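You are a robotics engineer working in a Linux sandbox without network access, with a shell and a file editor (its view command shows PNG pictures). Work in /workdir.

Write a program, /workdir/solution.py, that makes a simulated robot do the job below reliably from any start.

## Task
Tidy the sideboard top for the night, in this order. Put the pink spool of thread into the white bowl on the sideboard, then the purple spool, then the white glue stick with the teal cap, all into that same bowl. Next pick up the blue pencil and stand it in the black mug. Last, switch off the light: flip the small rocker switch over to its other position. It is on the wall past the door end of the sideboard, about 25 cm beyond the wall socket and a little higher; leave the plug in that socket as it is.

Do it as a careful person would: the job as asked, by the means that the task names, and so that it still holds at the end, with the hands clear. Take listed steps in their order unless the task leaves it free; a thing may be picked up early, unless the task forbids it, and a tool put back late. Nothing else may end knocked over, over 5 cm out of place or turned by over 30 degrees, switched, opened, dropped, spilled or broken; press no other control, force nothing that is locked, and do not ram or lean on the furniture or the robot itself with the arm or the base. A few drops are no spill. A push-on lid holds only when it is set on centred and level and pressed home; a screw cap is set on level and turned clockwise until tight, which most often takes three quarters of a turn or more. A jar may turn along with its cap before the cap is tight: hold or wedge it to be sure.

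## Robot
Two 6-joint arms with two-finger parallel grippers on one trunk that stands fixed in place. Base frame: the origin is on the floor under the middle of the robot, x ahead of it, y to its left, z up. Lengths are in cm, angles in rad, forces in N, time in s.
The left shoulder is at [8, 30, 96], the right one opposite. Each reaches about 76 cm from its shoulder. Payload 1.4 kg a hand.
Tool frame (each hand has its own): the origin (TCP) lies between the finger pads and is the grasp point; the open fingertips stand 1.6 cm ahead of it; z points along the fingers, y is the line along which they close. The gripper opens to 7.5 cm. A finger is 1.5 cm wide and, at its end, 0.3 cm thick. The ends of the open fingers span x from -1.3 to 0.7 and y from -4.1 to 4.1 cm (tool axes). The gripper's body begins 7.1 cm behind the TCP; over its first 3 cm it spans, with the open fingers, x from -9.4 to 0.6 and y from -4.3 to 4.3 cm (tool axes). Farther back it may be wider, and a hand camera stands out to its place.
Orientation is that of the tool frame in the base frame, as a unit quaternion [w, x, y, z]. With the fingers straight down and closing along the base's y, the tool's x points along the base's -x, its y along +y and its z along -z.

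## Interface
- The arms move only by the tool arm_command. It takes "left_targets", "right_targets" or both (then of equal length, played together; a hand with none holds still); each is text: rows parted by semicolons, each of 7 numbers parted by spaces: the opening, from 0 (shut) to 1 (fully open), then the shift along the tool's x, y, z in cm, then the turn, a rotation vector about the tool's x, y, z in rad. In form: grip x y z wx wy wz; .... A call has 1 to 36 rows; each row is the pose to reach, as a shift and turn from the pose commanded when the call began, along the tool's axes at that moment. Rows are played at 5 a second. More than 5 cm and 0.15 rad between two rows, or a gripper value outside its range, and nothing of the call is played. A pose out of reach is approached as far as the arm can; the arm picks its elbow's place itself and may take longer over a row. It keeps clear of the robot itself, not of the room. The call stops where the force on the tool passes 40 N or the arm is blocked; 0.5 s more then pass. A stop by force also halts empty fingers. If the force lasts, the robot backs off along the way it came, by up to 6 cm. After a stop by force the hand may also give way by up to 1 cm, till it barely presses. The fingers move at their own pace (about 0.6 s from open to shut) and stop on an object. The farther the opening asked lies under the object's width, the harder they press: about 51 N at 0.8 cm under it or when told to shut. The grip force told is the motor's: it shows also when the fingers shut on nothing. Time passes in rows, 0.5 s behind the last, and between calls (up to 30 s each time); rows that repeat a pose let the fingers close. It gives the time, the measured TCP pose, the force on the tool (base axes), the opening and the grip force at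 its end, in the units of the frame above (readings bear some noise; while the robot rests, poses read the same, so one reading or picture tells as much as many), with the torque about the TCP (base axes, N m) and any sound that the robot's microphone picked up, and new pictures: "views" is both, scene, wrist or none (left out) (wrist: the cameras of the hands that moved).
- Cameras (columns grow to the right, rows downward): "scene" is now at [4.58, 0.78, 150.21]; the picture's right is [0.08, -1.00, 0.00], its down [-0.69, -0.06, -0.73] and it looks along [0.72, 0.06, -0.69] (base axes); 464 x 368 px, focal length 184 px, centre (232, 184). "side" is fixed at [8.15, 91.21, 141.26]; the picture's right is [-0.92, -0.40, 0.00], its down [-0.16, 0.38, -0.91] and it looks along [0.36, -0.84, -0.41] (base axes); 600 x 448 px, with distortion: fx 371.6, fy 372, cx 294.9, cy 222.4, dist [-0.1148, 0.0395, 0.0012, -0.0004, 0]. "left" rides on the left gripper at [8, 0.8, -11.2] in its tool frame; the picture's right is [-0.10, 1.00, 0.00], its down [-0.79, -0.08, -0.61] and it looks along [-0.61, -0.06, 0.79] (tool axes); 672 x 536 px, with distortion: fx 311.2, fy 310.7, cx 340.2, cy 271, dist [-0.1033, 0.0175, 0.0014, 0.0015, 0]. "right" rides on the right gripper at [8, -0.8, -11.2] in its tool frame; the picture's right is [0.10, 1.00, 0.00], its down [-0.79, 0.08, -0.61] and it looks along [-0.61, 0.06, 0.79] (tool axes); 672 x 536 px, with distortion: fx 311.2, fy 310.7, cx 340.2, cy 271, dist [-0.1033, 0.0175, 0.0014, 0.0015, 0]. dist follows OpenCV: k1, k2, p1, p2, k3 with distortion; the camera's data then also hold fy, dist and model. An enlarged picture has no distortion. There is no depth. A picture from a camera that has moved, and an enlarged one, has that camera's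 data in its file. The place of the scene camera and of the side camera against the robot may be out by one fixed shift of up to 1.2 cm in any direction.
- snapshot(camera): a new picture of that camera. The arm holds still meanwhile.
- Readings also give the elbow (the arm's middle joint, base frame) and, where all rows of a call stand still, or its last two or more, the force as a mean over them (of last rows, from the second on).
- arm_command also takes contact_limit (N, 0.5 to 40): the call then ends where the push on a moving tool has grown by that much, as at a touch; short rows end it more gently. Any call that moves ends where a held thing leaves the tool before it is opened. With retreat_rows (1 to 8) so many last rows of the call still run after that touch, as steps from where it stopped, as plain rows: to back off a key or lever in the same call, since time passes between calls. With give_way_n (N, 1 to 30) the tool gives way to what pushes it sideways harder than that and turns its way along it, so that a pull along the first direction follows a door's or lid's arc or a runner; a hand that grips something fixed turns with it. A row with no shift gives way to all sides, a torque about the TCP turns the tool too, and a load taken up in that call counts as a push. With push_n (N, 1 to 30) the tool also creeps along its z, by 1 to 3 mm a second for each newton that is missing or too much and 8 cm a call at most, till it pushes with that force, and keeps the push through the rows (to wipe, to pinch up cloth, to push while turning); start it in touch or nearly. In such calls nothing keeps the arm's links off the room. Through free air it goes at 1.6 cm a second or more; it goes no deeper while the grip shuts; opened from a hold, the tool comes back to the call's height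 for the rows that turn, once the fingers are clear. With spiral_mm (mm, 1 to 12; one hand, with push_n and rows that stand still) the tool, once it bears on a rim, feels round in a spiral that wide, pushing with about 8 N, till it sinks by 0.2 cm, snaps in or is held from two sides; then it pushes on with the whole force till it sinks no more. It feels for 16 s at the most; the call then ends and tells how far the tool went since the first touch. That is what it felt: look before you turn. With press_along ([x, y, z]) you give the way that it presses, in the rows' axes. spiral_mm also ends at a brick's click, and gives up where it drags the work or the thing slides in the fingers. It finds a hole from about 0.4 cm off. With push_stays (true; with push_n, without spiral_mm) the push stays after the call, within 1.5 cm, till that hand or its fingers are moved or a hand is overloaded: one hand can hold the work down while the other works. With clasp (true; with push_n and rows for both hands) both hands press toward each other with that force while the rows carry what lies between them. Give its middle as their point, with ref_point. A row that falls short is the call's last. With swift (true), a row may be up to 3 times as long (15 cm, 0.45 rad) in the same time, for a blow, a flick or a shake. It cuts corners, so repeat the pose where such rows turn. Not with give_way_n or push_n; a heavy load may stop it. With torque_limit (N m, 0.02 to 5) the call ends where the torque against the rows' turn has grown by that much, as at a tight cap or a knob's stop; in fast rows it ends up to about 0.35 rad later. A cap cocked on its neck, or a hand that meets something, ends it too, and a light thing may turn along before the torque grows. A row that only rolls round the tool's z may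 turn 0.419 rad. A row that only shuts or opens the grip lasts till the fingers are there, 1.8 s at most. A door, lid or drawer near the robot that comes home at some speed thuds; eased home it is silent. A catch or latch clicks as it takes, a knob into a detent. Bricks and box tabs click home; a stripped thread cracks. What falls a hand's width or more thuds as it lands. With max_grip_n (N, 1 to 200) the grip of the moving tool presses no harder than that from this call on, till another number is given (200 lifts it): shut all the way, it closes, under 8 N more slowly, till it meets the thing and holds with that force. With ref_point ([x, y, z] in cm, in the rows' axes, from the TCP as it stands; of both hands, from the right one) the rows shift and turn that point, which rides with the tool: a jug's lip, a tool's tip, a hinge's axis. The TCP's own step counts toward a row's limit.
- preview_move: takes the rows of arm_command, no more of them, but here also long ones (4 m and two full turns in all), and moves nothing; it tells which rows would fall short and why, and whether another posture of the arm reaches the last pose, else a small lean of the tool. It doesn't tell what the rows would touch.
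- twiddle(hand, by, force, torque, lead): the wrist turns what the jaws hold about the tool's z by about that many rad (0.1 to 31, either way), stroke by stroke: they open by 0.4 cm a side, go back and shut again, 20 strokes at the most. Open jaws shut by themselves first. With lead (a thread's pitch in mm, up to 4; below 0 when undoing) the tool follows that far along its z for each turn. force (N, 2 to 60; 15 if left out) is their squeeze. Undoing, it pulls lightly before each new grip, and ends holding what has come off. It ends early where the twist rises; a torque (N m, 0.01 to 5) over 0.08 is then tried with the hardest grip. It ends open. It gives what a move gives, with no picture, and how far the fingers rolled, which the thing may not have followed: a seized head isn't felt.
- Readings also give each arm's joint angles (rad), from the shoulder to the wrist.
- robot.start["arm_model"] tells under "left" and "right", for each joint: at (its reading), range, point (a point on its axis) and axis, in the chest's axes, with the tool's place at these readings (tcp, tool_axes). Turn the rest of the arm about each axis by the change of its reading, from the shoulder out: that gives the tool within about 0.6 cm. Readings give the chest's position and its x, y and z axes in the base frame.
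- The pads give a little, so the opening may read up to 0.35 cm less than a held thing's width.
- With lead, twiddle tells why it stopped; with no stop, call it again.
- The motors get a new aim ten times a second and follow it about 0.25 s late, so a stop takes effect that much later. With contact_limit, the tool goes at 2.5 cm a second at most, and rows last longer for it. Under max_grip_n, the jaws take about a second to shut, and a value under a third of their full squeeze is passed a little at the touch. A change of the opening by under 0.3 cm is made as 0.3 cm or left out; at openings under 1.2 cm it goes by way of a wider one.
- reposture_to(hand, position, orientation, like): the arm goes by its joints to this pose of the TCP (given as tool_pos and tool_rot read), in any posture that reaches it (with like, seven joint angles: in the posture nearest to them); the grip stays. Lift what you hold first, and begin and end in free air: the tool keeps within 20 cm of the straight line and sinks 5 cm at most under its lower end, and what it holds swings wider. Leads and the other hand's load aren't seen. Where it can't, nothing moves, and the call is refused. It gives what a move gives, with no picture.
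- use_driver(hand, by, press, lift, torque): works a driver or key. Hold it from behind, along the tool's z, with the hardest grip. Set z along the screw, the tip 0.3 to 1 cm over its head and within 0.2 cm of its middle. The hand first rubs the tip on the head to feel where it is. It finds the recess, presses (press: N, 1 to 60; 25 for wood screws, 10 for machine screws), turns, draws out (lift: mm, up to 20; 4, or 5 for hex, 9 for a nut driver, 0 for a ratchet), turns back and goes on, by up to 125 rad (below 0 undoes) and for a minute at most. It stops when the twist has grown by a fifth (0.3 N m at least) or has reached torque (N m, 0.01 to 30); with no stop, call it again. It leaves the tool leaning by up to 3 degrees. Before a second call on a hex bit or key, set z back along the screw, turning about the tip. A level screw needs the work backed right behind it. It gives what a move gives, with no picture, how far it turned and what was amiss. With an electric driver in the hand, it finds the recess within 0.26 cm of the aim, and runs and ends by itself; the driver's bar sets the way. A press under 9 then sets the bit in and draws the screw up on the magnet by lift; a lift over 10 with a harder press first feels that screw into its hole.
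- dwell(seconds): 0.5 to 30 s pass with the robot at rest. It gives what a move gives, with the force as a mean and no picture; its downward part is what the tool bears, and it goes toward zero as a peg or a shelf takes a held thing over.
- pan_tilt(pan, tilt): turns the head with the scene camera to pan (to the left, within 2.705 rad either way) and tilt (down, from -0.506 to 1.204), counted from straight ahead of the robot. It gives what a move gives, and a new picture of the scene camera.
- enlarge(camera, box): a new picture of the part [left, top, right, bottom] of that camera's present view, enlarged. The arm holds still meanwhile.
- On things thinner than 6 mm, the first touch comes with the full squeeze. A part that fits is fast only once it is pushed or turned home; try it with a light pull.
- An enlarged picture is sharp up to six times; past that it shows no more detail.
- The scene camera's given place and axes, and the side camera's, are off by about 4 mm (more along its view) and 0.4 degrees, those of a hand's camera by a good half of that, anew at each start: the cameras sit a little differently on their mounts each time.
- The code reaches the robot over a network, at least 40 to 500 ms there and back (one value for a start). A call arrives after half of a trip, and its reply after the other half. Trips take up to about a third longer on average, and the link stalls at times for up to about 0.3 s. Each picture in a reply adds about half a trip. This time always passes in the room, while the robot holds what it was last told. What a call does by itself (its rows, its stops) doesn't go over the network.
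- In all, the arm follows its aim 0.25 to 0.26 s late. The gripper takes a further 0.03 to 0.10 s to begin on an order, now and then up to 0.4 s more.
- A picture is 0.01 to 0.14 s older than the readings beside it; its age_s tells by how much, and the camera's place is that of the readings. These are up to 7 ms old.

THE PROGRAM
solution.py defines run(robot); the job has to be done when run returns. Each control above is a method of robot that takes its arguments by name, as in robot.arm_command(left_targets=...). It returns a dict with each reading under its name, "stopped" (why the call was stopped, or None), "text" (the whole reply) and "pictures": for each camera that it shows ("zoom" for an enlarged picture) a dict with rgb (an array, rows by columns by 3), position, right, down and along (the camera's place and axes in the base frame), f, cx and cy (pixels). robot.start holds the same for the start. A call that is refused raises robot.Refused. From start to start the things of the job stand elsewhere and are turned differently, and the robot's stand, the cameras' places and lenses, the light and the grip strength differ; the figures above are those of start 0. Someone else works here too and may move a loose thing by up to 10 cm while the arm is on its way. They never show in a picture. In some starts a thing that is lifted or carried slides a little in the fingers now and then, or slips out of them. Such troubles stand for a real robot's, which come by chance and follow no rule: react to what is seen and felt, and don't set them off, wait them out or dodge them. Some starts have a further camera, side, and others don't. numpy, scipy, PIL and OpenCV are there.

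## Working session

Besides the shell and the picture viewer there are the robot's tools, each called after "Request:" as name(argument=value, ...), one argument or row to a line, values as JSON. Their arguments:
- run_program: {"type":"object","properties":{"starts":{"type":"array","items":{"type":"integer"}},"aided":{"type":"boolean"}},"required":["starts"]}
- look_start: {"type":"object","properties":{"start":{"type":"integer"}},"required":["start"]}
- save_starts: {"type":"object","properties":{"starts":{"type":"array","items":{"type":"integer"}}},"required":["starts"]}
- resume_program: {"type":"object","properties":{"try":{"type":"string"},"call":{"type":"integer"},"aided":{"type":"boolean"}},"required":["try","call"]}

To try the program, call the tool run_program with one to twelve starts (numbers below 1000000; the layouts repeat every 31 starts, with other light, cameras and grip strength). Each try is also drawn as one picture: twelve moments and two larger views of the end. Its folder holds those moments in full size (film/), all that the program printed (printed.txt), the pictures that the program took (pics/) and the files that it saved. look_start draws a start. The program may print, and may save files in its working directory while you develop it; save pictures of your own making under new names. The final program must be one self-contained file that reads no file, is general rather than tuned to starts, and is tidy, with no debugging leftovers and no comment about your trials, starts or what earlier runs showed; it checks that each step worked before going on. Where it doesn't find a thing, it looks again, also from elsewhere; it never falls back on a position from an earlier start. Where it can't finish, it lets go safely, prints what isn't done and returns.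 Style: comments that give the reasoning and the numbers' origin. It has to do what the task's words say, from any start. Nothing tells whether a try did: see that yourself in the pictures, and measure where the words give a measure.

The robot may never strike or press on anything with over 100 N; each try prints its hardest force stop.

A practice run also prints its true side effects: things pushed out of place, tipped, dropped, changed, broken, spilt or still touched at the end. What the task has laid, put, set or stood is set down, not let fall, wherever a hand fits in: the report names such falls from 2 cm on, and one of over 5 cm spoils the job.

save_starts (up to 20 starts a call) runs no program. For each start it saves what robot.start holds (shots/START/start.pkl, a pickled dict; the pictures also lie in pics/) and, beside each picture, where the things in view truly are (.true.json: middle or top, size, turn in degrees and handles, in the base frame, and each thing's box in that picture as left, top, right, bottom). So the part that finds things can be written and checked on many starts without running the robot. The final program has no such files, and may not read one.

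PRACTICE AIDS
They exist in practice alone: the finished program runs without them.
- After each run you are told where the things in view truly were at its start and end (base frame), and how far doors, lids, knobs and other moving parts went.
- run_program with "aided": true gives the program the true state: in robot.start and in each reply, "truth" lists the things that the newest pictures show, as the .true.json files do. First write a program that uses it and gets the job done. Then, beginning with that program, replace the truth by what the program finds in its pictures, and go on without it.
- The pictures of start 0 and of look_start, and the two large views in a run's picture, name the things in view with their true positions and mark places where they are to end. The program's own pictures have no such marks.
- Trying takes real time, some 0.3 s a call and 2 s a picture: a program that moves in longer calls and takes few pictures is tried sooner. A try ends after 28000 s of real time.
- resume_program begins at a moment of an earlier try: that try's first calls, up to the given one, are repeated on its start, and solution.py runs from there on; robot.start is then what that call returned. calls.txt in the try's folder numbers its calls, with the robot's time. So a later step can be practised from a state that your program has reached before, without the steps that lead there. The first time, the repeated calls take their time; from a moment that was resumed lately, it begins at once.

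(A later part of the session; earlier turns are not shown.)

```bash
        world.merge(seen)

    # ---- taking and leaving

    def pick(self, name):
        """Take a thing, and return the arm that holds it."""
        world, looked = self.world, False
        for _ in range(6):
            plan = plan_grasp(world, self.arms.values(), name)
            if plan is None:
                raise Setback(f"there is no free way to grasp the {name}")
            arm = plan.arm
            if not (looked and norm(plan.entry - arm.position) < 2.5
                    and norm(turn_vector(plan.axes @ arm.axes.T)) < 0.12):
                arm.opening = 2 * SHAPES[name].radius + APPROACH_PLAY
                self.travel(arm, plan.entry, plan.axes)
                self.inspect(arm, name)
                looked = True
            elif self.descend(plan, name):
                return arm
            else:
                arm.go(plan.entry)
                looked = False
        raise Setback(f"the {name} doesn't stay in one place")

    def descend(self, plan, name):
        """Go down on a thing and lift it. Returns False if it was moved meanwhile."""
        world, arm, thing = self.world, plan.arm, self.world.things[name]
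        arm.go(plan.entry - 1.0 * UP, plan.axes)
        arm.go(plan.position + 2.5 * UP, plan.axes)
        arm.settle(plan.position + 2.5 * UP, plan.axes, 0.25)
        now = world.search(arm.look(world.room), name, thing.centre, 15)
        if now is None:
            raise Setback(f"the {name} is no longer where it was")
        world.things[name] = now
        if norm(now.centre - thing.centre) > 1.5:
            return False
        plan = replace(plan, position=plan.position + flat(now.centre - thing.centre))
        if name == PENCIL:
            # The fingertips have to touch the top: the soft joints take up the extra 0.4 cm.
            arm.go(plan.position + 1.0 * UP, plan.axes, 0.8)
            arm.settle(plan.position + 1.0 * UP, plan.axes, 0.2)
            arm.go(plan.position - 0.4 * UP, plan.axes, 0.4, touch=10)
        else:
            arm.go(plan.position + 0.3 * UP, plan.axes, 0.8)
            arm.settle(plan.position, plan.axes)
        held = in_tool_axes(now, arm.position, arm.axes)
        if name == PENCIL:
            held = in_tool_axes(now, flat(arm.position) + plan.position[2] * UP, arm.axes)
        arm.set_opening(0)
        if not arm.holds(name):
            self.let_go(arm, name, plan.entry)
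            raise Setback(f"the fingers missed the {name}")
        arm.held, self.taken_at = (name, held), plan
        del world.things[name]
        arm.go(plan.entry, pace=1.2)
        return True

    def let_go(self, arm, name, way_out):
        arm.held = None
        arm.set_opening(2 * SHAPES[name].radius + (2.2 if name == PENCIL else RELEASE_PLAY))
        arm.go(way_out, pace=1.2)

    def confirm_vessel(self, arm, vessel):
        """Look at the bowl or mug from the hand, else from the head. Returns how far off it was."""
        world = self.world
        known = world.things[vessel].centre
        found = find_vessel(arm.look(world.room), vessel, world.floor, known, (13, 13))
        if found is None or found.score < 0.45:
            view = self.head_closer(self.head_view(0.2, 0.95), known, (18, 18, 4))
            found = find_vessel(view, vessel, world.floor, known, (13, 13))
        if found is None or found.score < 0.45:
            raise Setback(f"the {vessel} is no longer where it was")
        for name in [name for name in world.things if world.inside(name, vessel)]:
            world.things[name] = world.things[name].shifted(flat(found.centre - known))
        return norm(flat(found.centre - known))

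    def place(self, arm):
        """Set the held thing down in its vessel."""
        world, (name, held) = self.world, arm.held
        vessel = MUG if name == PENCIL else BOWL
        for _ in range(4):
            plan = plan_leaving(world, arm, name, held)
            if plan is None:
                raise Setback(f"there is no free way into the {vessel}")
            self.travel(arm, plan.entry, plan.axes)
            known = world.things[vessel].centre
            if self.confirm_vessel(arm, vessel) < 2.5:
                break
        else:
            raise Setback(f"the {vessel} doesn't stay in one place")
        shift = world.things[vessel].centre - known
        entry, position = plan.entry + shift, plan.position + shift
        arm.go(entry - 0.8 * UP, plan.axes)
        arm.settle(entry - 0.8 * UP, plan.axes, 0.3)
        if not arm.go(position + 0.8 * UP, plan.axes, 0.8, touch=12):
            arm.go(position, plan.axes, 0.4, touch=12)
        if arm.position[2] > position[2] + 2:
            arm.go(entry)
            raise Setback(f"the {name} met something on its way into the {vessel}")
        # Back along the fingers from the pencil, which stands between them; else straight up.
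        self.let_go(arm, name, position - 6 * plan.axes[:, 2] + 1.5 * UP if name == PENCIL else entry)
        world.things[name] = Thing(position + plan.axes @ held.centre, plan.axes @ held.axis)

    def recover(self):
        """Put a thing that is still held back where it stood, and get the hands clear."""
        for arm in self.arms.values():
            if arm.held:
                name, plan = arm.held[0], self.taken_at
                self.travel(arm, plan.entry, plan.axes)
                arm.go(plan.position, plan.axes, 0.8, touch=12)
                self.let_go(arm, name, plan.entry)
            elif not arm.parked and arm.position[2] < self.world.floor + 12:
                arm.go(flat(arm.position) + (self.world.floor + 12) * UP)

    def put_away(self, name):
        """Bring one thing into its vessel. Returns whether it is seen there."""
        vessel = MUG if name == PENCIL else BOWL
        for attempt in range(ATTEMPTS + 1):
            try:
                self.recover()
                if attempt or name not in self.world.things or vessel not in self.world.things:
                    missing = self.survey([vessel, name])
                    if missing:
                        print(f"Not seen anywhere: {', '.join(missing)}")
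                        return False
                if self.world.inside(name, vessel):
                    return True
                if attempt < ATTEMPTS:
                    self.place(self.pick(name))
            except (Setback, self.robot.Refused) as setback:
                print(f"Setback with the {name}: {setback}")
        return False

    # ---- the switch

    def find_switch(self):
        """The switch's plate and its rocker's lean as the head sees them, or (None, None)."""
        room = self.world.room
        for pan in (-0.4, -0.75, 0.0):
            whole = self.head_view(pan, 0.45)
            # The wall lies just within the arms' reach, a switch at about elbow height above it.
            near = np.array([74.0, 70 * np.tan(pan), 118.0])
            wide = self.head_closer(whole, near, (1, 28, 22))
            for _ in range(3):
                rough = find_plate(wide, room, near, (28, 22), np.arange(-15, 16, 3), 0.05, 0.2)
                if rough is None:
                    break
                view = self.head_closer(whole, rough.centre, (1, 8, 8))
                plate = find_plate(view, room, rough.centre, (2, 2), np.arange(-8, 8.1, 0.5), 0.04, 0.08)
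                lean = rocker_lean(view, room, plate) if plate else None
                if lean is not None and 0.25 < abs(lean) < 1.3:  # 7 degrees on 5.5 cm are 0.67 cm
                    return plate, lean
                wide.mask_out(np.array([[*rough.centre, 0.7 * PLATE]]))  # the socket is as large
        return None, None

    def press_rocker(self, plate, lean, depth):
        """Press the half of the rocker that stands out, with the shut fingers."""
        world, arm, inward = self.world, self.arms["right"], plate.axis
        arm.opening = 0
        yaw = bearing(inward)
        self.travel(arm, plate.centre - 14 * inward + 1.0 * UP, hand_axes(yaw, np.radians(75)))
        view = arm.look_closer(arm.look(world.room), plate.centre, (1, 8, 8))
        plate = find_plate(view, world.room, plate.centre, (3.5, 3.5), np.arange(-3, 3.1, 0.2),
                           0.012, 0.06) or plate
        spot = plate.centre + np.sign(lean) * 0.32 * ROCKER[1] * UP - (ROCKER_PROUD + 0.2) * inward
        # Pointing upwards brings the wrist nearer to the shoulder's height, and so reaches farther.
        swing, tilt = grid(np.radians(np.arange(-20, 21, 5)), np.radians(np.arange(85, 126, 5)))
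        axes = hand_axes(yaw + swing, tilt)
        tips = axes @ np.array([0.0, 0.0, 1.6]) + np.outer(0.7 * abs(np.cos(tilt)), inward)
        plan = cheapest(arm, spot - tips + depth * inward, axes, spot - tips - 2.5 * inward,
                        (tilt - np.pi / 2) ** 2 + swing ** 2)
        if plan is None:
            raise Setback("the switch is out of reach")
        arm.go(plan.entry - 2 * inward, plan.axes, 2.0)
        arm.settle(plan.entry, plan.axes)
        arm.go(plan.position, plan.axes, 0.4, touch=18)
        arm.go(plan.entry - 8 * inward)

    def flip_switch(self):
        """Returns whether the rocker is seen in its other position."""
        before = None
        for attempt in range(ATTEMPTS + 1):
            try:
                for arm in self.arms.values():
                    self.park(arm)
                plate, lean = self.find_switch()
                if plate is None:
                    print("Not seen anywhere: light switch")
                    return False
                before = before or lean
                if lean * before < 0:
                    return True
                if attempt < ATTEMPTS:
                    self.press_rocker(plate, lean, 1.0 + 0.4 * attempt)
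            except (Setback, self.robot.Refused) as setback:
                print(f"Setback with the switch: {setback}")
        return False


def run(robot):
    job = Job(robot)
    job.prepare()
    left = [name for name in (*FOR_THE_BOWL, PENCIL) if not job.put_away(name)]
    if not job.flip_switch():
        left.append("light switch")
    print("Not done: " + ", ".join(left) if left else "All done.")
E
cat > dev/build.py <<'E'
import sys
s=open('/workdir/dev/p1_sight.py').read()+open('/workdir/dev/p2_job.py').read()
open('/workdir/dev/sol.py','w').write(s)
if len(sys.argv)>1: s+="\nexec(open('/workdir/dev/%s.py').read())\n"%sys.argv[1]
open('/workdir/solution.py','w').write(s)
E
cat > dev/t6.py <<'E'
import sys,pickle,time; sys.path.insert(0,'/workdir'); from tab import truth
from sol import *
np.set_printoptions(precision=1,suppress=True,linewidth=200)
class R: pass
def mkworld(s):
    w=World();T=truth(s);sp=[PINK,PURPLE]
    for t in T:
        c=np.array(t['centre']);n=t['name']
        if 'spool' in n: w.things[sp.pop(0)]=Thing(c,UP)
        if 'bowl' in n: w.things[BOWL]=Thing(c,UP)
        if 'glue' in n: w.things[GLUE]=Thing(c,UP)
        if n=='pencil': w.things[PENCIL]=Thing(c,heading(np.radians(t['yaw'])))
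        if n=='mug': w.things[MUG]=Thing(c-flat(np.array(t['handles'][0])-c)*.35,UP)
        if 'rocker' in n: w.wall=Thing(c+[.6,0,0],np.array([1.,0,0]))
    return w
def yt(R): 
    f=np.cross(R[:,1],UP);return int(round(np.degrees(bearing(f)))),int(round(np.degrees(np.arctan2(R[:,2]@f,-R[2,2]))))
if __name__=='__main__':
  for s in map(int,sys.argv[1:]):
    r=R();r.start=pickle.load(open(f'shots/{s}/start.pkl','rb'));w=mkworld(s);w.iron=find_iron(View(r.start['pictures']['scene']),80)
    arms=[Arm(r,h) for h in('left','right')]
    for a in arms:a.parked=True
    t=time.time();o=f'{s:2d}'
    for n in(*FOR_THE_BOWL,PENCIL):
        p=plan_grasp(w,arms,n)
        if p is None: o+=' | NONE';w.things.pop(n);continue
        h=in_tool_axes(w.things[n],p.position,p.axes);l=plan_leaving(w,p.arm,n,h)
        c1=w.clearance(p.position[None],p.axes[None],np.vstack(hand_spheres(2*SHAPES[n].radius+APPROACH_PLAY)),[n])[0]
        c2=w.clearance(l.position[None],l.axes[None],np.vstack(hand_spheres(2*SHAPES[n].radius+1)),[n])[0]
        o+=f' | {p.arm.side[0]} {yt(p.axes)} {c1:.1f}>{yt(l.axes)} {c2:.1f} ${p.cost:.1f}'.replace(', ',',')
        w.things[n]=Thing(l.position+l.axes@h.centre,l.axes@h.axis)
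    print(o,f'{time.time()-t:.0f}s')
E
python3 dev/build.py; python3 dev/t6.py $(seq 0 7)
```

```text
 0 | l (-30,30) 2.9>(4,40) 1.3 $0.2 | l (-30,20) 2.2>(-16,30) 1.5 $1.0 | l (-50,10) 5.8>(-16,50) 0.8 $3.5 | l (127,-20) 2.0>(9,55) 2.6 $0.5 14s
 1 | l (-20,40) 1.6>(-1,50) 1.4 $0.8 | l (-70,10) 2.1>(-1,10) 1.4 $1.1 | r (50,20) 5.8>(11,60) 0.7 $3.5 | l (86,10) 0.9>(62,90) 1.7 $6.1 12s
 2 | r (30,20) 3.1>(36,40) 1.4 $0.2 | r (40,30) 2.8>(36,30) 1.4 $1.0 | r (20,20) 5.8>(76,60) 1.0 $3.1 | l (-119,-20) 2.0>(-1,55) 2.6 $0.5 14s
 3 | l (-50,20) 3.2>(-5,40) 1.4 $0.2 | r (40,50) 1.9>(46,30) 1.1 $1.6 | r (30,20) 5.0>(66,60) 1.0 $2.0 | l (88,-20) 2.0>(8,55) 2.6 $0.5 14s
 4 | r (30,30) 1.9>(23,50) 1.4 $0.3 | r (30,30) 3.2>(43,30) 1.4 $1.0 | r (30,30) 4.4>(63,60) 0.7 $3.4 | l (-27,0) 2.0>(14,75) 2.0 $0.1 13s
 5 | r (40,10) 1.7>(27,30) 1.4 $0.6 | r (30,20) 3.2>(47,20) 1.4 $0.9 | r (50,20) 5.8>(67,60) 0.6 $3.3 | l (-106,0) 1.9>(7,75) 2.0 $0.6 13s
 6 | l (-40,20) 2.5>(-39,40) 1.3 $0.3 | l (-80,20) 2.0>(-39,20) 1.4 $1.1 | l (-20,10) 2.0>(-39,50) 0.7 $3.4 | l (126,-20) 2.0>(2,55) 2.6 $0.8 15s
 7 | l (-60,30) 3.2>(-33,40) 1.3 $0.2 | l (-50,20) 2.8>(-33,20) 1.4 $0.8 | l (-40,20) 4.6>(-73,60) 0.9 $3.1 | l (-75,-10) 2.0>(3,65) 2.7 $0.2 17s
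```

```bash
cd /workdir; ls; ls dev runs; cat dev/build.py; cat dev/p1_sight.py
```

```text
dev
layouts.png
left.png
m.png
mont.py
pics
right.png
runs
shots
solution.py
start0
tab.py
dev:
__pycache__
build.py
kin.py
p1_sight.py
p2_job.py
sol.py
t1.py
t2.py
t3.py
t4.py
t5.py
t6.py
vis.py

runs:
003_start0
004_start0
005_start0
import sys
s=open('/workdir/dev/p1_sight.py').read()+open('/workdir/dev/p2_job.py').read()
open('/workdir/dev/sol.py','w').write(s)
if len(sys.argv)>1: s+="\nexec(open('/workdir/dev/%s.py').read())\n"%sys.argv[1]
open('/workdir/solution.py','w').write(s)
"""Tidy the sideboard: spools and glue stick into the bowl, pencil into the mug, light off.

The head camera surveys the top before every step and checks it afterwards. It is good to
about 1.5 cm, so the last centimetres are steered by the hand's own camera. The hand is truly
turned by several degrees against its readings; the room's straight edges tell by how much.
Lengths are in cm and angles in rad, in the base frame, unless a comment says otherwise.
"""
from dataclasses import dataclass, replace
from itertools import product

import cv2
import numpy as np
from scipy.spatial.transform import Rotation

UP = np.array([0.0, 0.0, 1.0])
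TOP = 80.0  # the sideboard's height; the hand cameras refine it from the sizes of things


@dataclass(frozen=True)
class Shape:
    """A round thing's measured size, and the colour by which it is told."""
    radius: float
    length: float
    hue: tuple = ()  # degrees, from and to, after white balance
    saturations: tuple = ()  # the least that counts as that colour; each of them is tried
    parts: tuple = ()  # (radius, from, to) along the axis from the middle; the coloured one first


PINK, PURPLE, GLUE = "pink spool", "purple spool", "glue stick"
PENCIL, BOWL, MUG = "pencil", "bowl", "mug"
FOR_THE_BOWL = (PINK, PURPLE, GLUE)
SPOOL_PARTS = ((1.22, -1.6, 1.6), (1.4, 1.65, 2.15), (1.4, -2.15, -1.65))
SHAPES = {
    PINK: Shape(1.4, 4.3, (315, 353), (0.22,), SPOOL_PARTS),
    PURPLE: Shape(1.4, 4.3, (246, 300), (0.25,), SPOOL_PARTS),
    # The iron has the cap's hue, but a saturation under 0.38 where the cap has 0.45 and more.
    GLUE: Shape(1.25, 9.7, (160, 205), (0.3, 0.37, 0.43), ((1.2, 1.05, 4.75), (1.2, -4.85, 1.05))),
    PENCIL: Shape(0.4, 17.2, (208, 240), (0.22,)),
    BOWL: Shape(7.05, 6.1),
    MUG: Shape(3.85, 9.5),
}
IRON_BODY, IRON_HANDLE = 8.5, 15.7  # heights; the handle lies 3.5 cm within the body's outline
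BOWL_PROFILE = np.array([(0, 0.8), (4.2, 0.9), (6.0, 3.3), (6.9, 6.1)])  # inside: radius, height
MUG_FLOOR = 1.0  # height of the mug's inner floor
MUG_HANDLE = 7.7  # how far the handle stands out from the mug's axis
PENCIL_PAINT = 13.2  # length of the blue part, which ends 1.6 cm short of the point
PLATE = 8.4  # side of the switch's square plate
ROCKER = (4.3, 5.5)  # the rocker's width and height
ROCKER_PROUD = 0.9  # how far its middle stands out from the plate


@dataclass(frozen=True)
class Thing:
    """Where a thing is. The axis points to a glue stick's cap and to a pencil's point."""
    centre: np.ndarray
    axis: np.ndarray
    score: float = 1.0  # how well the picture matched, 0 to 1

    def shifted(self, shift):
        return replace(self, centre=self.centre + shift)

    @property
    def upright(self):
        return abs(self.axis[2]) > 0.9


class Setback(Exception):
    """A step went wrong in a way that a fresh look and a new attempt may mend."""


# ---------------------------------------------------------------- geometry

def norm(vectors):
    return np.linalg.norm(vectors, axis=-1)


def unit(vectors):
    return vectors / np.maximum(norm(vectors), 1e-9)[..., None]


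def flat(vectors):
    return vectors * np.array([1.0, 1.0, 0.0])


def heading(angle):
    return np.stack([np.cos(angle), np.sin(angle), np.zeros_like(angle)], -1)


def bearing(vectors):
    return np.arctan2(vectors[..., 1], vectors[..., 0])


def turn(rotation_vector):
    return Rotation.from_rotvec(rotation_vector).as_matrix()


def turn_vector(matrix):
    return Rotation.from_matrix(matrix).as_rotvec()


def grid(*values):
    """All combinations of the values, one array for each argument."""
    return [column.ravel() for column in np.meshgrid(*values, indexing="ij")]


def hand_axes(yaw, tilt):
    """Tool axes that close level, the fingers swung from straight down by tilt towards yaw."""
    angles = np.stack(np.broadcast_arrays(yaw, -tilt), -1)
    return Rotation.from_euler("ZY", angles).as_matrix() @ np.diag([-1.0, 1.0, -1.0])


def hand_spheres(opening):
    """The hand as spheres (x, y, z, radius) in tool axes: left finger, right finger, the rest."""
    finger = []
    for back in np.arange(0.15, 8.5, 0.8):
        # A finger is a wedge: flat on the camera's side, widening at 42 degrees on the other,
        # and thickening from 0.3 cm at the tip to 2.6 cm at the root.
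        radius = min(0.15 + 0.16 * back, 1.3)
        far = -9.7 if back > 7 else -0.8 - 0.9 * back
        for x in np.linspace(0.7 - radius, far + radius, 2 + int(back / 1.6)):
            finger.append((x, opening / 2 + radius, 1.6 - back, radius))
    finger = np.array(finger)
    body = [(x, y, -8.6, 1.5) for x in (-7.9, -5.6, -3.2, -0.9) for y in (-2.8, 0, 2.8)]
    body += [(0.0, y, -7.2, 0.9) for y in (-3.4, -1.7, 0, 1.7, 3.4)]
    wrist = [(-4.4, 0, -12.5, 3.2), (-4.4, 0, -17.5, 5.0), (-4.4, 0, -23.0, 6.5)]
    camera = [(x, 0, -12.6, 0.9) for x in (0, 2, 4, 6)] + [(8.6, 0, -12.4, 2.4)]
    return finger, finger * [1, -1, 1, 1], np.array(body + wrist + camera)


def thing_spheres(name, thing):
    """A cylinder as spheres: small ones round the edges of its ends, large ones along it."""
    shape, half = SHAPES[name], SHAPES[name].length / 2
    across = unit(np.cross(thing.axis, [0.3, 0.9, 0.1]))
    ring = turn(np.outer(np.arange(8) * np.pi / 4, thing.axis)) @ across * shape.radius
    spheres = [(*(thing.centre + end * thing.axis + offset), 0.0)
               for end in (-half, half) for offset in ring]
    for along in np.linspace(-1, 1, int(shape.length)) * (half - shape.radius):
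        spheres.append((*(thing.centre + along * thing.axis), shape.radius))
    return np.array(spheres)


# ---------------------------------------------------------------- pictures

class View:
    """A picture without lens distortion, and the camera that took it."""

    def __init__(self, picture):
        self.rgb = picture["rgb"]
        self.position = np.array(picture["position"], float)
        axes = np.column_stack([picture["right"], picture["down"], picture["along"]])
        self.axes = Rotation.from_matrix(axes).as_matrix()
        self.raw_size = np.array(self.rgb.shape[1::-1])
        self.lens = np.array([[picture["f"], 0, picture["cx"] - 0.5],
                              [0, picture.get("fy", picture["f"]), picture["cy"] - 0.5],
                              [0, 0, 1.0]])
        self.raw_lens = self.lens.copy()
        self.distortion = np.array(picture.get("dist", np.zeros(5)), float)
        self.blind = np.zeros(self.rgb.shape[:2], np.uint8)  # where the room isn't seen
        if self.distortion.any():
            margin = self.raw_size // 16  # straightened, the picture is that much larger
            self.lens[:2, 2] += margin
            maps = cv2.initUndistortRectifyMap(self.raw_lens, self.distortion, None, self.lens,
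                                               tuple(self.raw_size + 2 * margin), cv2.CV_32FC1)
            self.rgb = cv2.remap(self.rgb, *maps, cv2.INTER_LINEAR, None, cv2.BORDER_REPLICATE)
            self.blind = cv2.remap(self.blind, *maps, cv2.INTER_NEAREST, None,
                                   cv2.BORDER_CONSTANT, 1)
        self.hsv = self._balanced_hsv()

    def _balanced_hsv(self):
        """Top and walls are white, so the brightest unclipped pixels show the colour cast."""
        pixels = self.rgb[::4, ::4].reshape(-1, 3).astype(float)
        pale = pixels[(pixels.max(1) < 250) & (pixels.min(1) > 0.65 * pixels.max(1))]
        white = np.ones(3) * 255
        if len(pale) > 50:
            white = np.median(pale[pale.sum(1) >= np.percentile(pale.sum(1), 60)], 0)
        smooth = cv2.GaussianBlur(self.rgb.astype(np.float32), (0, 0), 0.7)
        return cv2.cvtColor((smooth / np.maximum(white, 1)).astype(np.float32), cv2.COLOR_RGB2HSV)

    def coloured(self, shape, saturation):
        """Pixels of a thing's colour, out to where half of that colour is left."""
        hue, share, value = cv2.split(self.hsv)
        chroma = share * value * ((hue > shape.hue[0]) & (hue < shape.hue[1]))
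        core = chroma * ((share > saturation) & (chroma > 0.08))  # near black, hue is only noise
        # Blur mixes chroma in proportion, so half of the chroma nearby marks the true edge.
        near = cv2.dilate(core, np.ones((3, 3))) > 0
        return near & (chroma > 0.5 * cv2.dilate(core, np.ones((5, 5))))

    def project(self, points):
        seen = (points - self.position) @ self.axes @ self.lens.T
        return seen[..., :2] / np.maximum(seen[..., 2:], 0.1)

    def rays(self, pixels):
        pixels = np.concatenate([pixels, np.ones_like(pixels[..., :1])], -1)
        return unit(pixels @ np.linalg.inv(self.lens).T @ self.axes.T)

    def at_height(self, pixels, height):
        """Where the pixels' rays meet a level plane; far away if they never do."""
        rays = self.rays(pixels)
        reach = (height - self.position[2]) / np.where(rays[..., 2] == 0, 1e-9, rays[..., 2])
        return self.position + rays * np.where(reach > 0, reach, 1e4)[..., None]

    def sample(self, image, points, outside):
        pixels = np.clip(self.project(points), -9, 9999).astype(np.float32)[None]
        return cv2.remap(image, pixels, None, cv2.INTER_NEAREST, None, cv2.BORDER_CONSTANT,
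                         outside)[0]

    def box_round(self, centre, half):
        """The box, in the camera's own pixels, that holds a block with these half sizes."""
        corners = centre + np.array(list(product((-1, 1), repeat=3))) * half
        local = (corners - self.position) @ self.axes
        local[:, 2] = np.maximum(local[:, 2], 1)
        pixels = cv2.projectPoints(local, np.zeros(3), np.zeros(3), self.raw_lens,
                                   self.distortion)[0][:, 0]
        low = np.clip(pixels.min(0), 0, self.raw_size - 24)
        high = np.clip(pixels.max(0), low + 24, self.raw_size)
        return [int(value) for value in (*low, *high)]

    def mask_out(self, spheres):
        """Mark the outline of these spheres (base frame) as blind."""
        depth = (spheres[:, :3] - self.position) @ self.axes[:, 2]
        spheres, depth = spheres[depth > 2], depth[depth > 2]
        if len(spheres):
            size = (spheres[:, 3] + 0.25) * self.lens[0, 0] / depth  # 0.25: the mount's play
            ring = heading(np.arange(8) * np.pi / 4)[:, :2]
            points = self.project(spheres[:, :3])[:, None] + size[:, None, None] * ring
            hull = cv2.convexHull(points.reshape(-1, 2).astype(np.int32))
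            cv2.fillConvexPoly(self.blind, hull, 1)

    def flattened(self, origin, first, second, half, cell):
        """The picture and its blind parts as they lie on a plane, and each cell's place."""
        count = np.ceil(np.array(half) / cell).astype(int)
        corner = origin - cell * (count[0] * first + count[1] * second)
        plane = np.column_stack([cell * first, cell * second, corner - self.position])
        to_picture = self.axes.T @ plane
        size, flags = tuple(2 * count + 1), cv2.INTER_LINEAR | cv2.WARP_INVERSE_MAP
        image = cv2.warpPerspective(self.rgb.astype(np.float32), self.lens @ to_picture, size,
                                    flags=flags, borderMode=cv2.BORDER_REPLICATE)
        blind = cv2.warpPerspective(self.blind.astype(np.float32), self.lens @ to_picture, size,
                                    flags=flags, borderValue=1) > 0
        cells = np.dstack([*np.meshgrid(*map(np.arange, size)), np.ones(size[::-1])])
        return image, blind | (cells @ to_picture[2] < 1), self.position + cells @ plane.T


def align_with_room(view, room, guesses, doubt):
    """The turn of the camera that makes the picture's edges run along the room's three axes.

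    An edge runs along an axis when the plane through it and the camera holds that axis. The
    best of the guessed rotation vectors is refined; doubt (rad) holds it near to no turn
    about any axis on which the edges say little.
    """
    grey = (255 * (cv2.cvtColor(view.rgb, cv2.COLOR_RGB2GRAY) / 255) ** 0.6).astype(np.uint8)
    found = cv2.createLineSegmentDetector(quant=1.0).detect(grey)[0]
    if found is None:
        return np.eye(3)
    ends = found.reshape(-1, 2, 2).astype(float)
    length = norm(ends[:, 1] - ends[:, 0])
    column, row = np.clip(ends.mean(1), 0, np.array(grey.shape[::-1]) - 1).astype(int).T
    keep = (length > 22) & (cv2.dilate(view.blind, np.ones((9, 9)))[row, column] == 0)
    rays, length = view.rays(ends[keep]), length[keep]
    if len(length) < 8:
        return np.eye(3)
    normals = unit(np.cross(rays[:, 0], rays[:, 1]))
    # An edge's ends are good to 0.3 px; the coarse search also allows for its 1 degree steps.
    miss = np.abs(room.T @ turn(guesses) @ normals.T).min(1)
    votes = (length * np.exp(-0.5 * (miss / np.hypot(0.6 / length, 0.008)) ** 2)).sum(1)
    correction = turn(guesses[np.argmax(votes * np.exp(-0.02 * (norm(guesses) / doubt) ** 2))])
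    noise = np.hypot(0.3 / length, 0.002)
    for cutoff in (3.0,) * 5 + (1.5,) * 7:
        turned = normals @ correction.T
        axis = room.T[np.abs(turned @ room).argmin(1)]
        miss, slope = (turned * axis).sum(1), np.cross(turned, axis)
        weighted = slope.T / (noise * (1 + (miss / noise / cutoff) ** 2)) ** 2
        step = np.linalg.solve(weighted @ slope + np.eye(3) / doubt ** 2,
                               weighted @ miss + turn_vector(correction) / doubt ** 2)
        correction = turn(-step) @ correction
    return correction


# ---------------------------------------------------------------- finding things

def ray_entry(origin, rays, thing, part):
    """How far along each ray it enters one cylindrical part of a thing; inf if it doesn't."""
    radius, start, end = part
    offset = origin - thing.centre
    height, climb = offset @ thing.axis, rays @ thing.axis + 1e-9
    offset, across = offset - height * thing.axis, rays - np.outer(climb, thing.axis)
    a, b = (across ** 2).sum(1) + 1e-12, across @ offset
    root = np.sqrt(np.maximum(b * b - a * (offset @ offset - radius ** 2), 0))
    lids = (start - height) / climb, (end - height) / climb
    entry = np.maximum((-b - root) / a, np.minimum(*lids))
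    return np.where(entry < np.minimum((-b + root) / a, np.maximum(*lids)), entry, np.inf)


class Patch:
    """One blob of a thing's colour, against which poses of that thing are tried."""

    def __init__(self, view, shape, blob):
        self.view, self.shape = view, shape
        left, top, width, height = cv2.boundingRect(blob)
        side = 1.1 * max(width, height)  # leaves room for a part that is hidden
        steps = np.linspace(-side, side, int(np.clip(2 * side, 50, 150)))
        pixels = np.column_stack(grid(left + width / 2 + steps, top + height / 2 + steps))
        lookup = pixels.astype(np.float32)[None]
        self.seen = cv2.remap(blob.astype(np.float32), lookup, None, cv2.INTER_LINEAR)[0] > 0.5
        blind = cv2.remap(view.blind, lookup, None, cv2.INTER_NEAREST, None,
                          cv2.BORDER_CONSTANT, 1)[0]
        self.open = self.seen | (blind == 0)
        self.pixels, self.rays = pixels, view.rays(pixels)

    def drawn(self, thing):
        """Which of the samples would show the coloured part."""
        entries = [ray_entry(self.view.position, self.rays, thing, p) for p in self.shape.parts]
        return (entries[0] < np.min(entries[1:], 0)) & self.open

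    def fit(self, axis, height, by_size=False):
        """Slide the thing, its middle at this height, until its picture lies on the blob.

        With by_size it also moves along the line of sight until the two are equally large.
        """
        middle = self.pixels[self.seen].mean(0)
        to_colour = np.mean(self.shape.parts[0][1:]) * axis
        thing = Thing(self.view.at_height(middle, height + to_colour[2]) - to_colour, axis, 0.0)
        for _ in range(8 if by_size else 2):
            drawn = self.drawn(thing)
            if not drawn.any():
                return thing
            colour = thing.centre + to_colour
            wanted = self.view.project(colour) + middle - self.pixels[drawn].mean(0)
            moved = self.view.at_height(wanted, colour[2])
            if by_size:
                reach = norm(colour - self.view.position) * np.sqrt(drawn.sum() / self.seen.sum())
                moved = self.view.position + reach * self.view.rays(wanted)
            thing = thing.shifted(moved - colour)
        drawn = self.drawn(thing)
        return replace(thing, score=(drawn & self.seen).sum() / (drawn | self.seen).sum())


def patches(view, name):
    """The largest blobs of a thing's colour."""
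    shape = SHAPES[name]
    for saturation in shape.saturations:
        mask = view.coloured(shape, saturation).astype(np.uint8)
        outlines = cv2.findContours(mask, cv2.RETR_EXTERNAL, cv2.CHAIN_APPROX_SIMPLE)[0]
        for outline in sorted(outlines, key=cv2.contourArea, reverse=True)[:6]:
            if cv2.contourArea(outline) >= 12:
                # A cap is convex, so its hull restores what a highlight takes out of it.
                outline = cv2.convexHull(outline) if name == GLUE else outline
                yield Patch(view, shape, cv2.drawContours(np.zeros_like(mask), [outline], 0, 1, -1))


def cap_first(view, thing):
    """A lying glue stick's cap looks alike both ways round; teal print marks its body."""
    to_cap = np.mean(SHAPES[GLUE].parts[0][1:]) * thing.axis
    ways = thing, replace(thing, centre=thing.centre + 2 * to_cap, axis=-thing.axis)
    teal = view.coloured(SHAPES[GLUE], 0.12).astype(np.uint8)
    along, across = grid(np.linspace(-4, 0.3, 30), np.linspace(-1, 1, 11))

    def marks(way):
        points = way.centre + np.outer(along, way.axis) + np.outer(across, np.cross(UP, way.axis))
        return view.sample(teal, points + 0.6 * UP, 0).sum()
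    return max(ways, key=marks)


def find_cylinder(view, name, floor, allowed):
    """A spool or the glue stick, standing or lying on a floor, at a place that is allowed."""
    shape, found = SHAPES[name], []
    for patch in patches(view, name):
        def lying(angles):
            fits = [patch.fit(heading(angle), floor + shape.radius) for angle in angles]
            return max(fits, key=lambda thing: thing.score)

        standing = patch.fit(UP, floor + shape.length / 2)
        if not allowed(standing.centre):
            continue
        found.append((standing.score + 0.08, standing))  # in doubt, it still stands
        if 0.2 < standing.score < 0.85:
            best = lying(np.arange(12) * np.pi / 12)
            if best.score > 0.4:
                best = lying(bearing(best.axis) + np.radians(np.arange(-9, 10, 3)))
                found.append((best.score, cap_first(view, best) if name == GLUE else best))
    best = max(found, key=lambda pair: pair[0], default=(0, None))[1]
    return best if best and best.score > 0.45 else None


def find_within(view, name, vessel_name, vessel):
    """The pixel at which a thing's colour shows through a vessel's mouth, if it does."""
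    shape, mouth = SHAPES[name], SHAPES[vessel_name]
    mask = view.coloured(shape, np.median(shape.saturations))
    pixels = np.argwhere(mask)[:, ::-1].astype(float)
    points = view.at_height(pixels, vessel.centre[2] + mouth.length / 2)
    inside = norm(flat(points - vessel.centre)) < mouth.radius - 0.4
    area = inside.sum() * (norm(vessel.centre - view.position) / view.lens[0, 0]) ** 2
    return pixels[inside].mean(0) if area > 0.6 else None  # square cm; glints are smaller


def size_up(view, name, thing):
    """Refine a cylinder's place in all three directions from an enlarged picture."""
    fits = [patch.fit(thing.axis, thing.centre[2], by_size=True) for patch in patches(view, name)]
    # Only a whole, well matched blob tells the distance.
    return max((fit for fit in fits if fit.score > 0.88 and norm(fit.centre - thing.centre) < 3),
               key=lambda fit: fit.score, default=None)


def find_pencil(view, floor, by_size=False):
    """The pencil lying on a floor: the longest straight, thin run of blue.

    With by_size the length of that run, and not the floor's height, tells how far away it is.
    """
    shape = SHAPES[PENCIL]
    pixels = np.argwhere(view.coloured(shape, *shape.saturations))[:, ::-1].astype(float)
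    points = view.at_height(pixels, floor + shape.radius)
    points = points[norm(points - view.position) < 130]
    # One point for each 1 mm cell, so that near and far parts weigh alike.
    points = np.unique(np.round(points, 1), axis=0)
    if len(points) < 30:
        return None
    best = np.zeros(len(points), bool)
    for first, second in np.random.default_rng(0).choice(points, (200, 2)):
        if 3 < norm(second - first) < PENCIL_PAINT:
            offset, axis = points - (first + second) / 2, unit(second - first)
            on_line = (norm(np.cross(offset, axis)) < 0.55) & (norm(offset) < 0.7 * PENCIL_PAINT)
            best = max(best, on_line, key=np.sum)
    if best.sum() < 30:
        return None
    for _ in range(2):
        middle = points[best].mean(0)
        axis = unit(flat(np.linalg.svd(points[best] - middle, full_matrices=False)[2][0]))
        along = (points - middle) @ axis
        best = (norm(np.cross(points - middle, axis)) < 0.75) & (abs(along) < 0.65 * PENCIL_PAINT)
    low, high = np.percentile(along[best], (0.5, 99.5))
    covered = len(np.unique(np.round(along[best] / 0.5))) * 0.5
    if covered < 0.5 * PENCIL_PAINT or abs(high - low - PENCIL_PAINT) > 2:
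        return None
    middle = flat(middle + axis * (low + high) / 2) + (floor + shape.radius) * UP
    # Bare wood follows the paint at the point, a grey ferrule at the other end.
    beyond = np.outer((high - low) / 2 + np.linspace(0.2, 0.9, 8), axis)
    warmth = np.ascontiguousarray(view.hsv[..., 1] * (abs(view.hsv[..., 0] - 30) < 25))
    if view.sample(warmth, middle - beyond, 0).sum() > view.sample(warmth, middle + beyond, 0).sum():
        axis = -axis
    if by_size:
        middle = view.position + (middle - view.position) * PENCIL_PAINT / (high - low)
    centre = middle + axis * (PENCIL_PAINT / 2 + 1.6 - shape.length / 2)
    return Thing(centre, axis, min(covered / PENCIL_PAINT, 1.0))


def match_outline(view, origin, first, second, half, outline, contrast, cell):
    """Where on a plane the picture's edges best follow an outline, and how well (0 to 1).

    The outline holds (first, second, direction of the normal) for each of its points. Edges
    count by their direction, light to dark or dark to light, and fully from contrast (a
    change of brightness by that share for each cell) on. That finds white against white.
    """
    size = int(abs(outline[:, :2]).max() / cell) + 2
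    image, blind, places = view.flattened(origin, first, second, np.add(half, size * cell), cell)
    image = np.log(image + 25)
    image = cv2.GaussianBlur(image, (0, 0), 1.0) - cv2.GaussianBlur(image, (0, 0), 4.0)  # no shadows
    slope = cv2.Scharr(image, -1, 1, 0, scale=1 / 32) + 1j * cv2.Scharr(image, -1, 0, 1, scale=1 / 32)
    seen = 1 - cv2.dilate(blind.astype(np.float32), np.ones((5, 5)))
    edges = seen * (slope ** 2).mean(2) / ((abs(slope) ** 2).mean(2) + contrast ** 2)
    column, row = (np.round(outline[:, :2] / cell).astype(int) + size).T

    def along_outline(field, weights):
        template = np.zeros((2 * size + 1,) * 2, np.float32)
        np.add.at(template, (row, column), weights / len(outline))
        return cv2.matchTemplate(field.astype(np.float32), template, cv2.TM_CCORR)
    score = (along_outline(edges.real, np.cos(2 * outline[:, 2]))
             + along_outline(edges.imag, np.sin(2 * outline[:, 2])))
    score /= np.maximum(along_outline(seen, np.ones(len(outline))), 0.6)  # hidden parts abstain
    row, column = np.unravel_index(score.argmax(), score.shape)
    return places[row + size, column + size], float(score.max())


def find_vessel(view, name, floor, near, half, heights=(0.0,)):
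    """The bowl or the mug, by the circle of its rim, within half (x, y) of a place."""
    shape = SHAPES[name]
    angles = np.linspace(0, 2 * np.pi, 180, endpoint=False)
    circle = np.column_stack([shape.radius * heading(angles)[:, :2], angles])
    contrast = 0.006 if name == BOWL else 0.05  # white on white; black on white
    fits = [match_outline(view, flat(near) + (floor + shape.length + extra) * UP, *np.eye(3)[:2],
                          half, circle, contrast, 0.15) for extra in heights]
    rim, score = max(fits, key=lambda fit: fit[1])
    # The mug's wall is black on the camera's side, and the bowl's isn't.
    facing = bearing(view.position - rim) + np.linspace(-0.8, 0.8, 9)
    wall = rim + shape.radius * heading(facing) - 3 * UP
    dark = np.median(view.sample(np.ascontiguousarray(view.hsv[..., 2]), wall, 0.35)) <= 0.35
    if score < 0.3 or (name == MUG and not dark):
        return None
    return Thing(rim - shape.length / 2 * UP, UP, score)


def find_iron(view, floor):
    """The outline of the iron, the one tall obstacle and by far the largest teal thing.

    Its colour begins 1.6 cm above the top. Laid on that level, its picture gives the near side
    truly, and the far side too far away, which does no harm.
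    """
    mask = view.coloured(SHAPES[GLUE], 0.17).astype(np.uint8)
    mask = cv2.morphologyEx(mask, cv2.MORPH_OPEN, np.ones((3, 3)))
    outlines = cv2.findContours(mask, cv2.RETR_EXTERNAL, cv2.CHAIN_APPROX_SIMPLE)[0]
    for outline in sorted(outlines, key=cv2.contourArea, reverse=True)[:1]:
        points = view.at_height(cv2.convexHull(outline)[:, 0].astype(float), floor + 1.6)
        if 15 < norm(np.ptp(points, axis=0)) < 50:
            return points
    return None


def find_plate(view, room, near, half, depths, contrast, cell):
    """The middle of the switch's plate on a wall ahead; its known size tells the depth."""
    along = np.linspace(-0.46, 0.46, 40) * PLATE
    square = np.array([point for side, value in product((-PLATE / 2, PLATE / 2), along)
                       for point in ((side, value, 0), (value, side, np.pi / 2))])
    sight = (near - view.position) / ((near - view.position) @ room[:, 0])
    fits = [match_outline(view, near + depth * sight, room[:, 1], UP, half, square, contrast, cell)
            for depth in depths]
    scores = np.array([score for _, score in fits])
    if scores.max() < 0.45:
        return None
    # An edge is some cells wide, so several depths match nearly alike: take their middle.
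    places = np.array([place for place, _ in fits])
    same = norm(np.cross(places - places[scores.argmax()], unit(sight))) < 2
    weights = np.maximum(scores - 0.93 * scores.max(), 0) * same
    return Thing(np.average(places, 0, weights), room[:, 0], scores.max())


def rocker_lean(view, room, plate):
    """By how much the rocker's upper half stands out farther than its lower half.

    Seen from one side, the white rocker's far edge lies the farther out on the dark plate the
    more it stands out. Returns None unless the rocker is seen whole and from the side.
    """
    cell = 0.04
    image, _, places = view.flattened(plate.centre, room[:, 1], UP, (PLATE / 2,) * 2, cell)
    grey = cv2.GaussianBlur(image.mean(2), (0, 0), 1.0)
    sight = (plate.centre - view.position) @ room
    if abs(sight[1]) < 0.15 * sight[0]:
        return None
    grey = grey if sight[1] > 0 else grey[:, ::-1]  # now the far edge is at high columns
    middle = grey.shape[0] // 2
    shift = int(ROCKER_PROUD * sight[2] / sight[0] / cell)
    rows = middle + shift + np.arange(-int(2.0 / cell), int(2.0 / cell) + 1)
    columns = slice(middle + int(1.5 / cell), middle + int(3.4 / cell))
    drop = -np.gradient(grey, axis=1)[rows, columns]
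    weights = np.maximum(drop - 0.6 * drop.max(1, keepdims=True), 0) + 1e-9
    edge = (weights * np.arange(drop.shape[1])).sum(1) / weights.sum(1)
    slope, start = np.polyfit(rows, edge, 1)
    if np.median(abs(edge - start - slope * rows)) * cell > 0.06 or drop.max(1).mean() < 2:
        return None
    return slope * ROCKER[1] * sight[0] / abs(sight[1])
```

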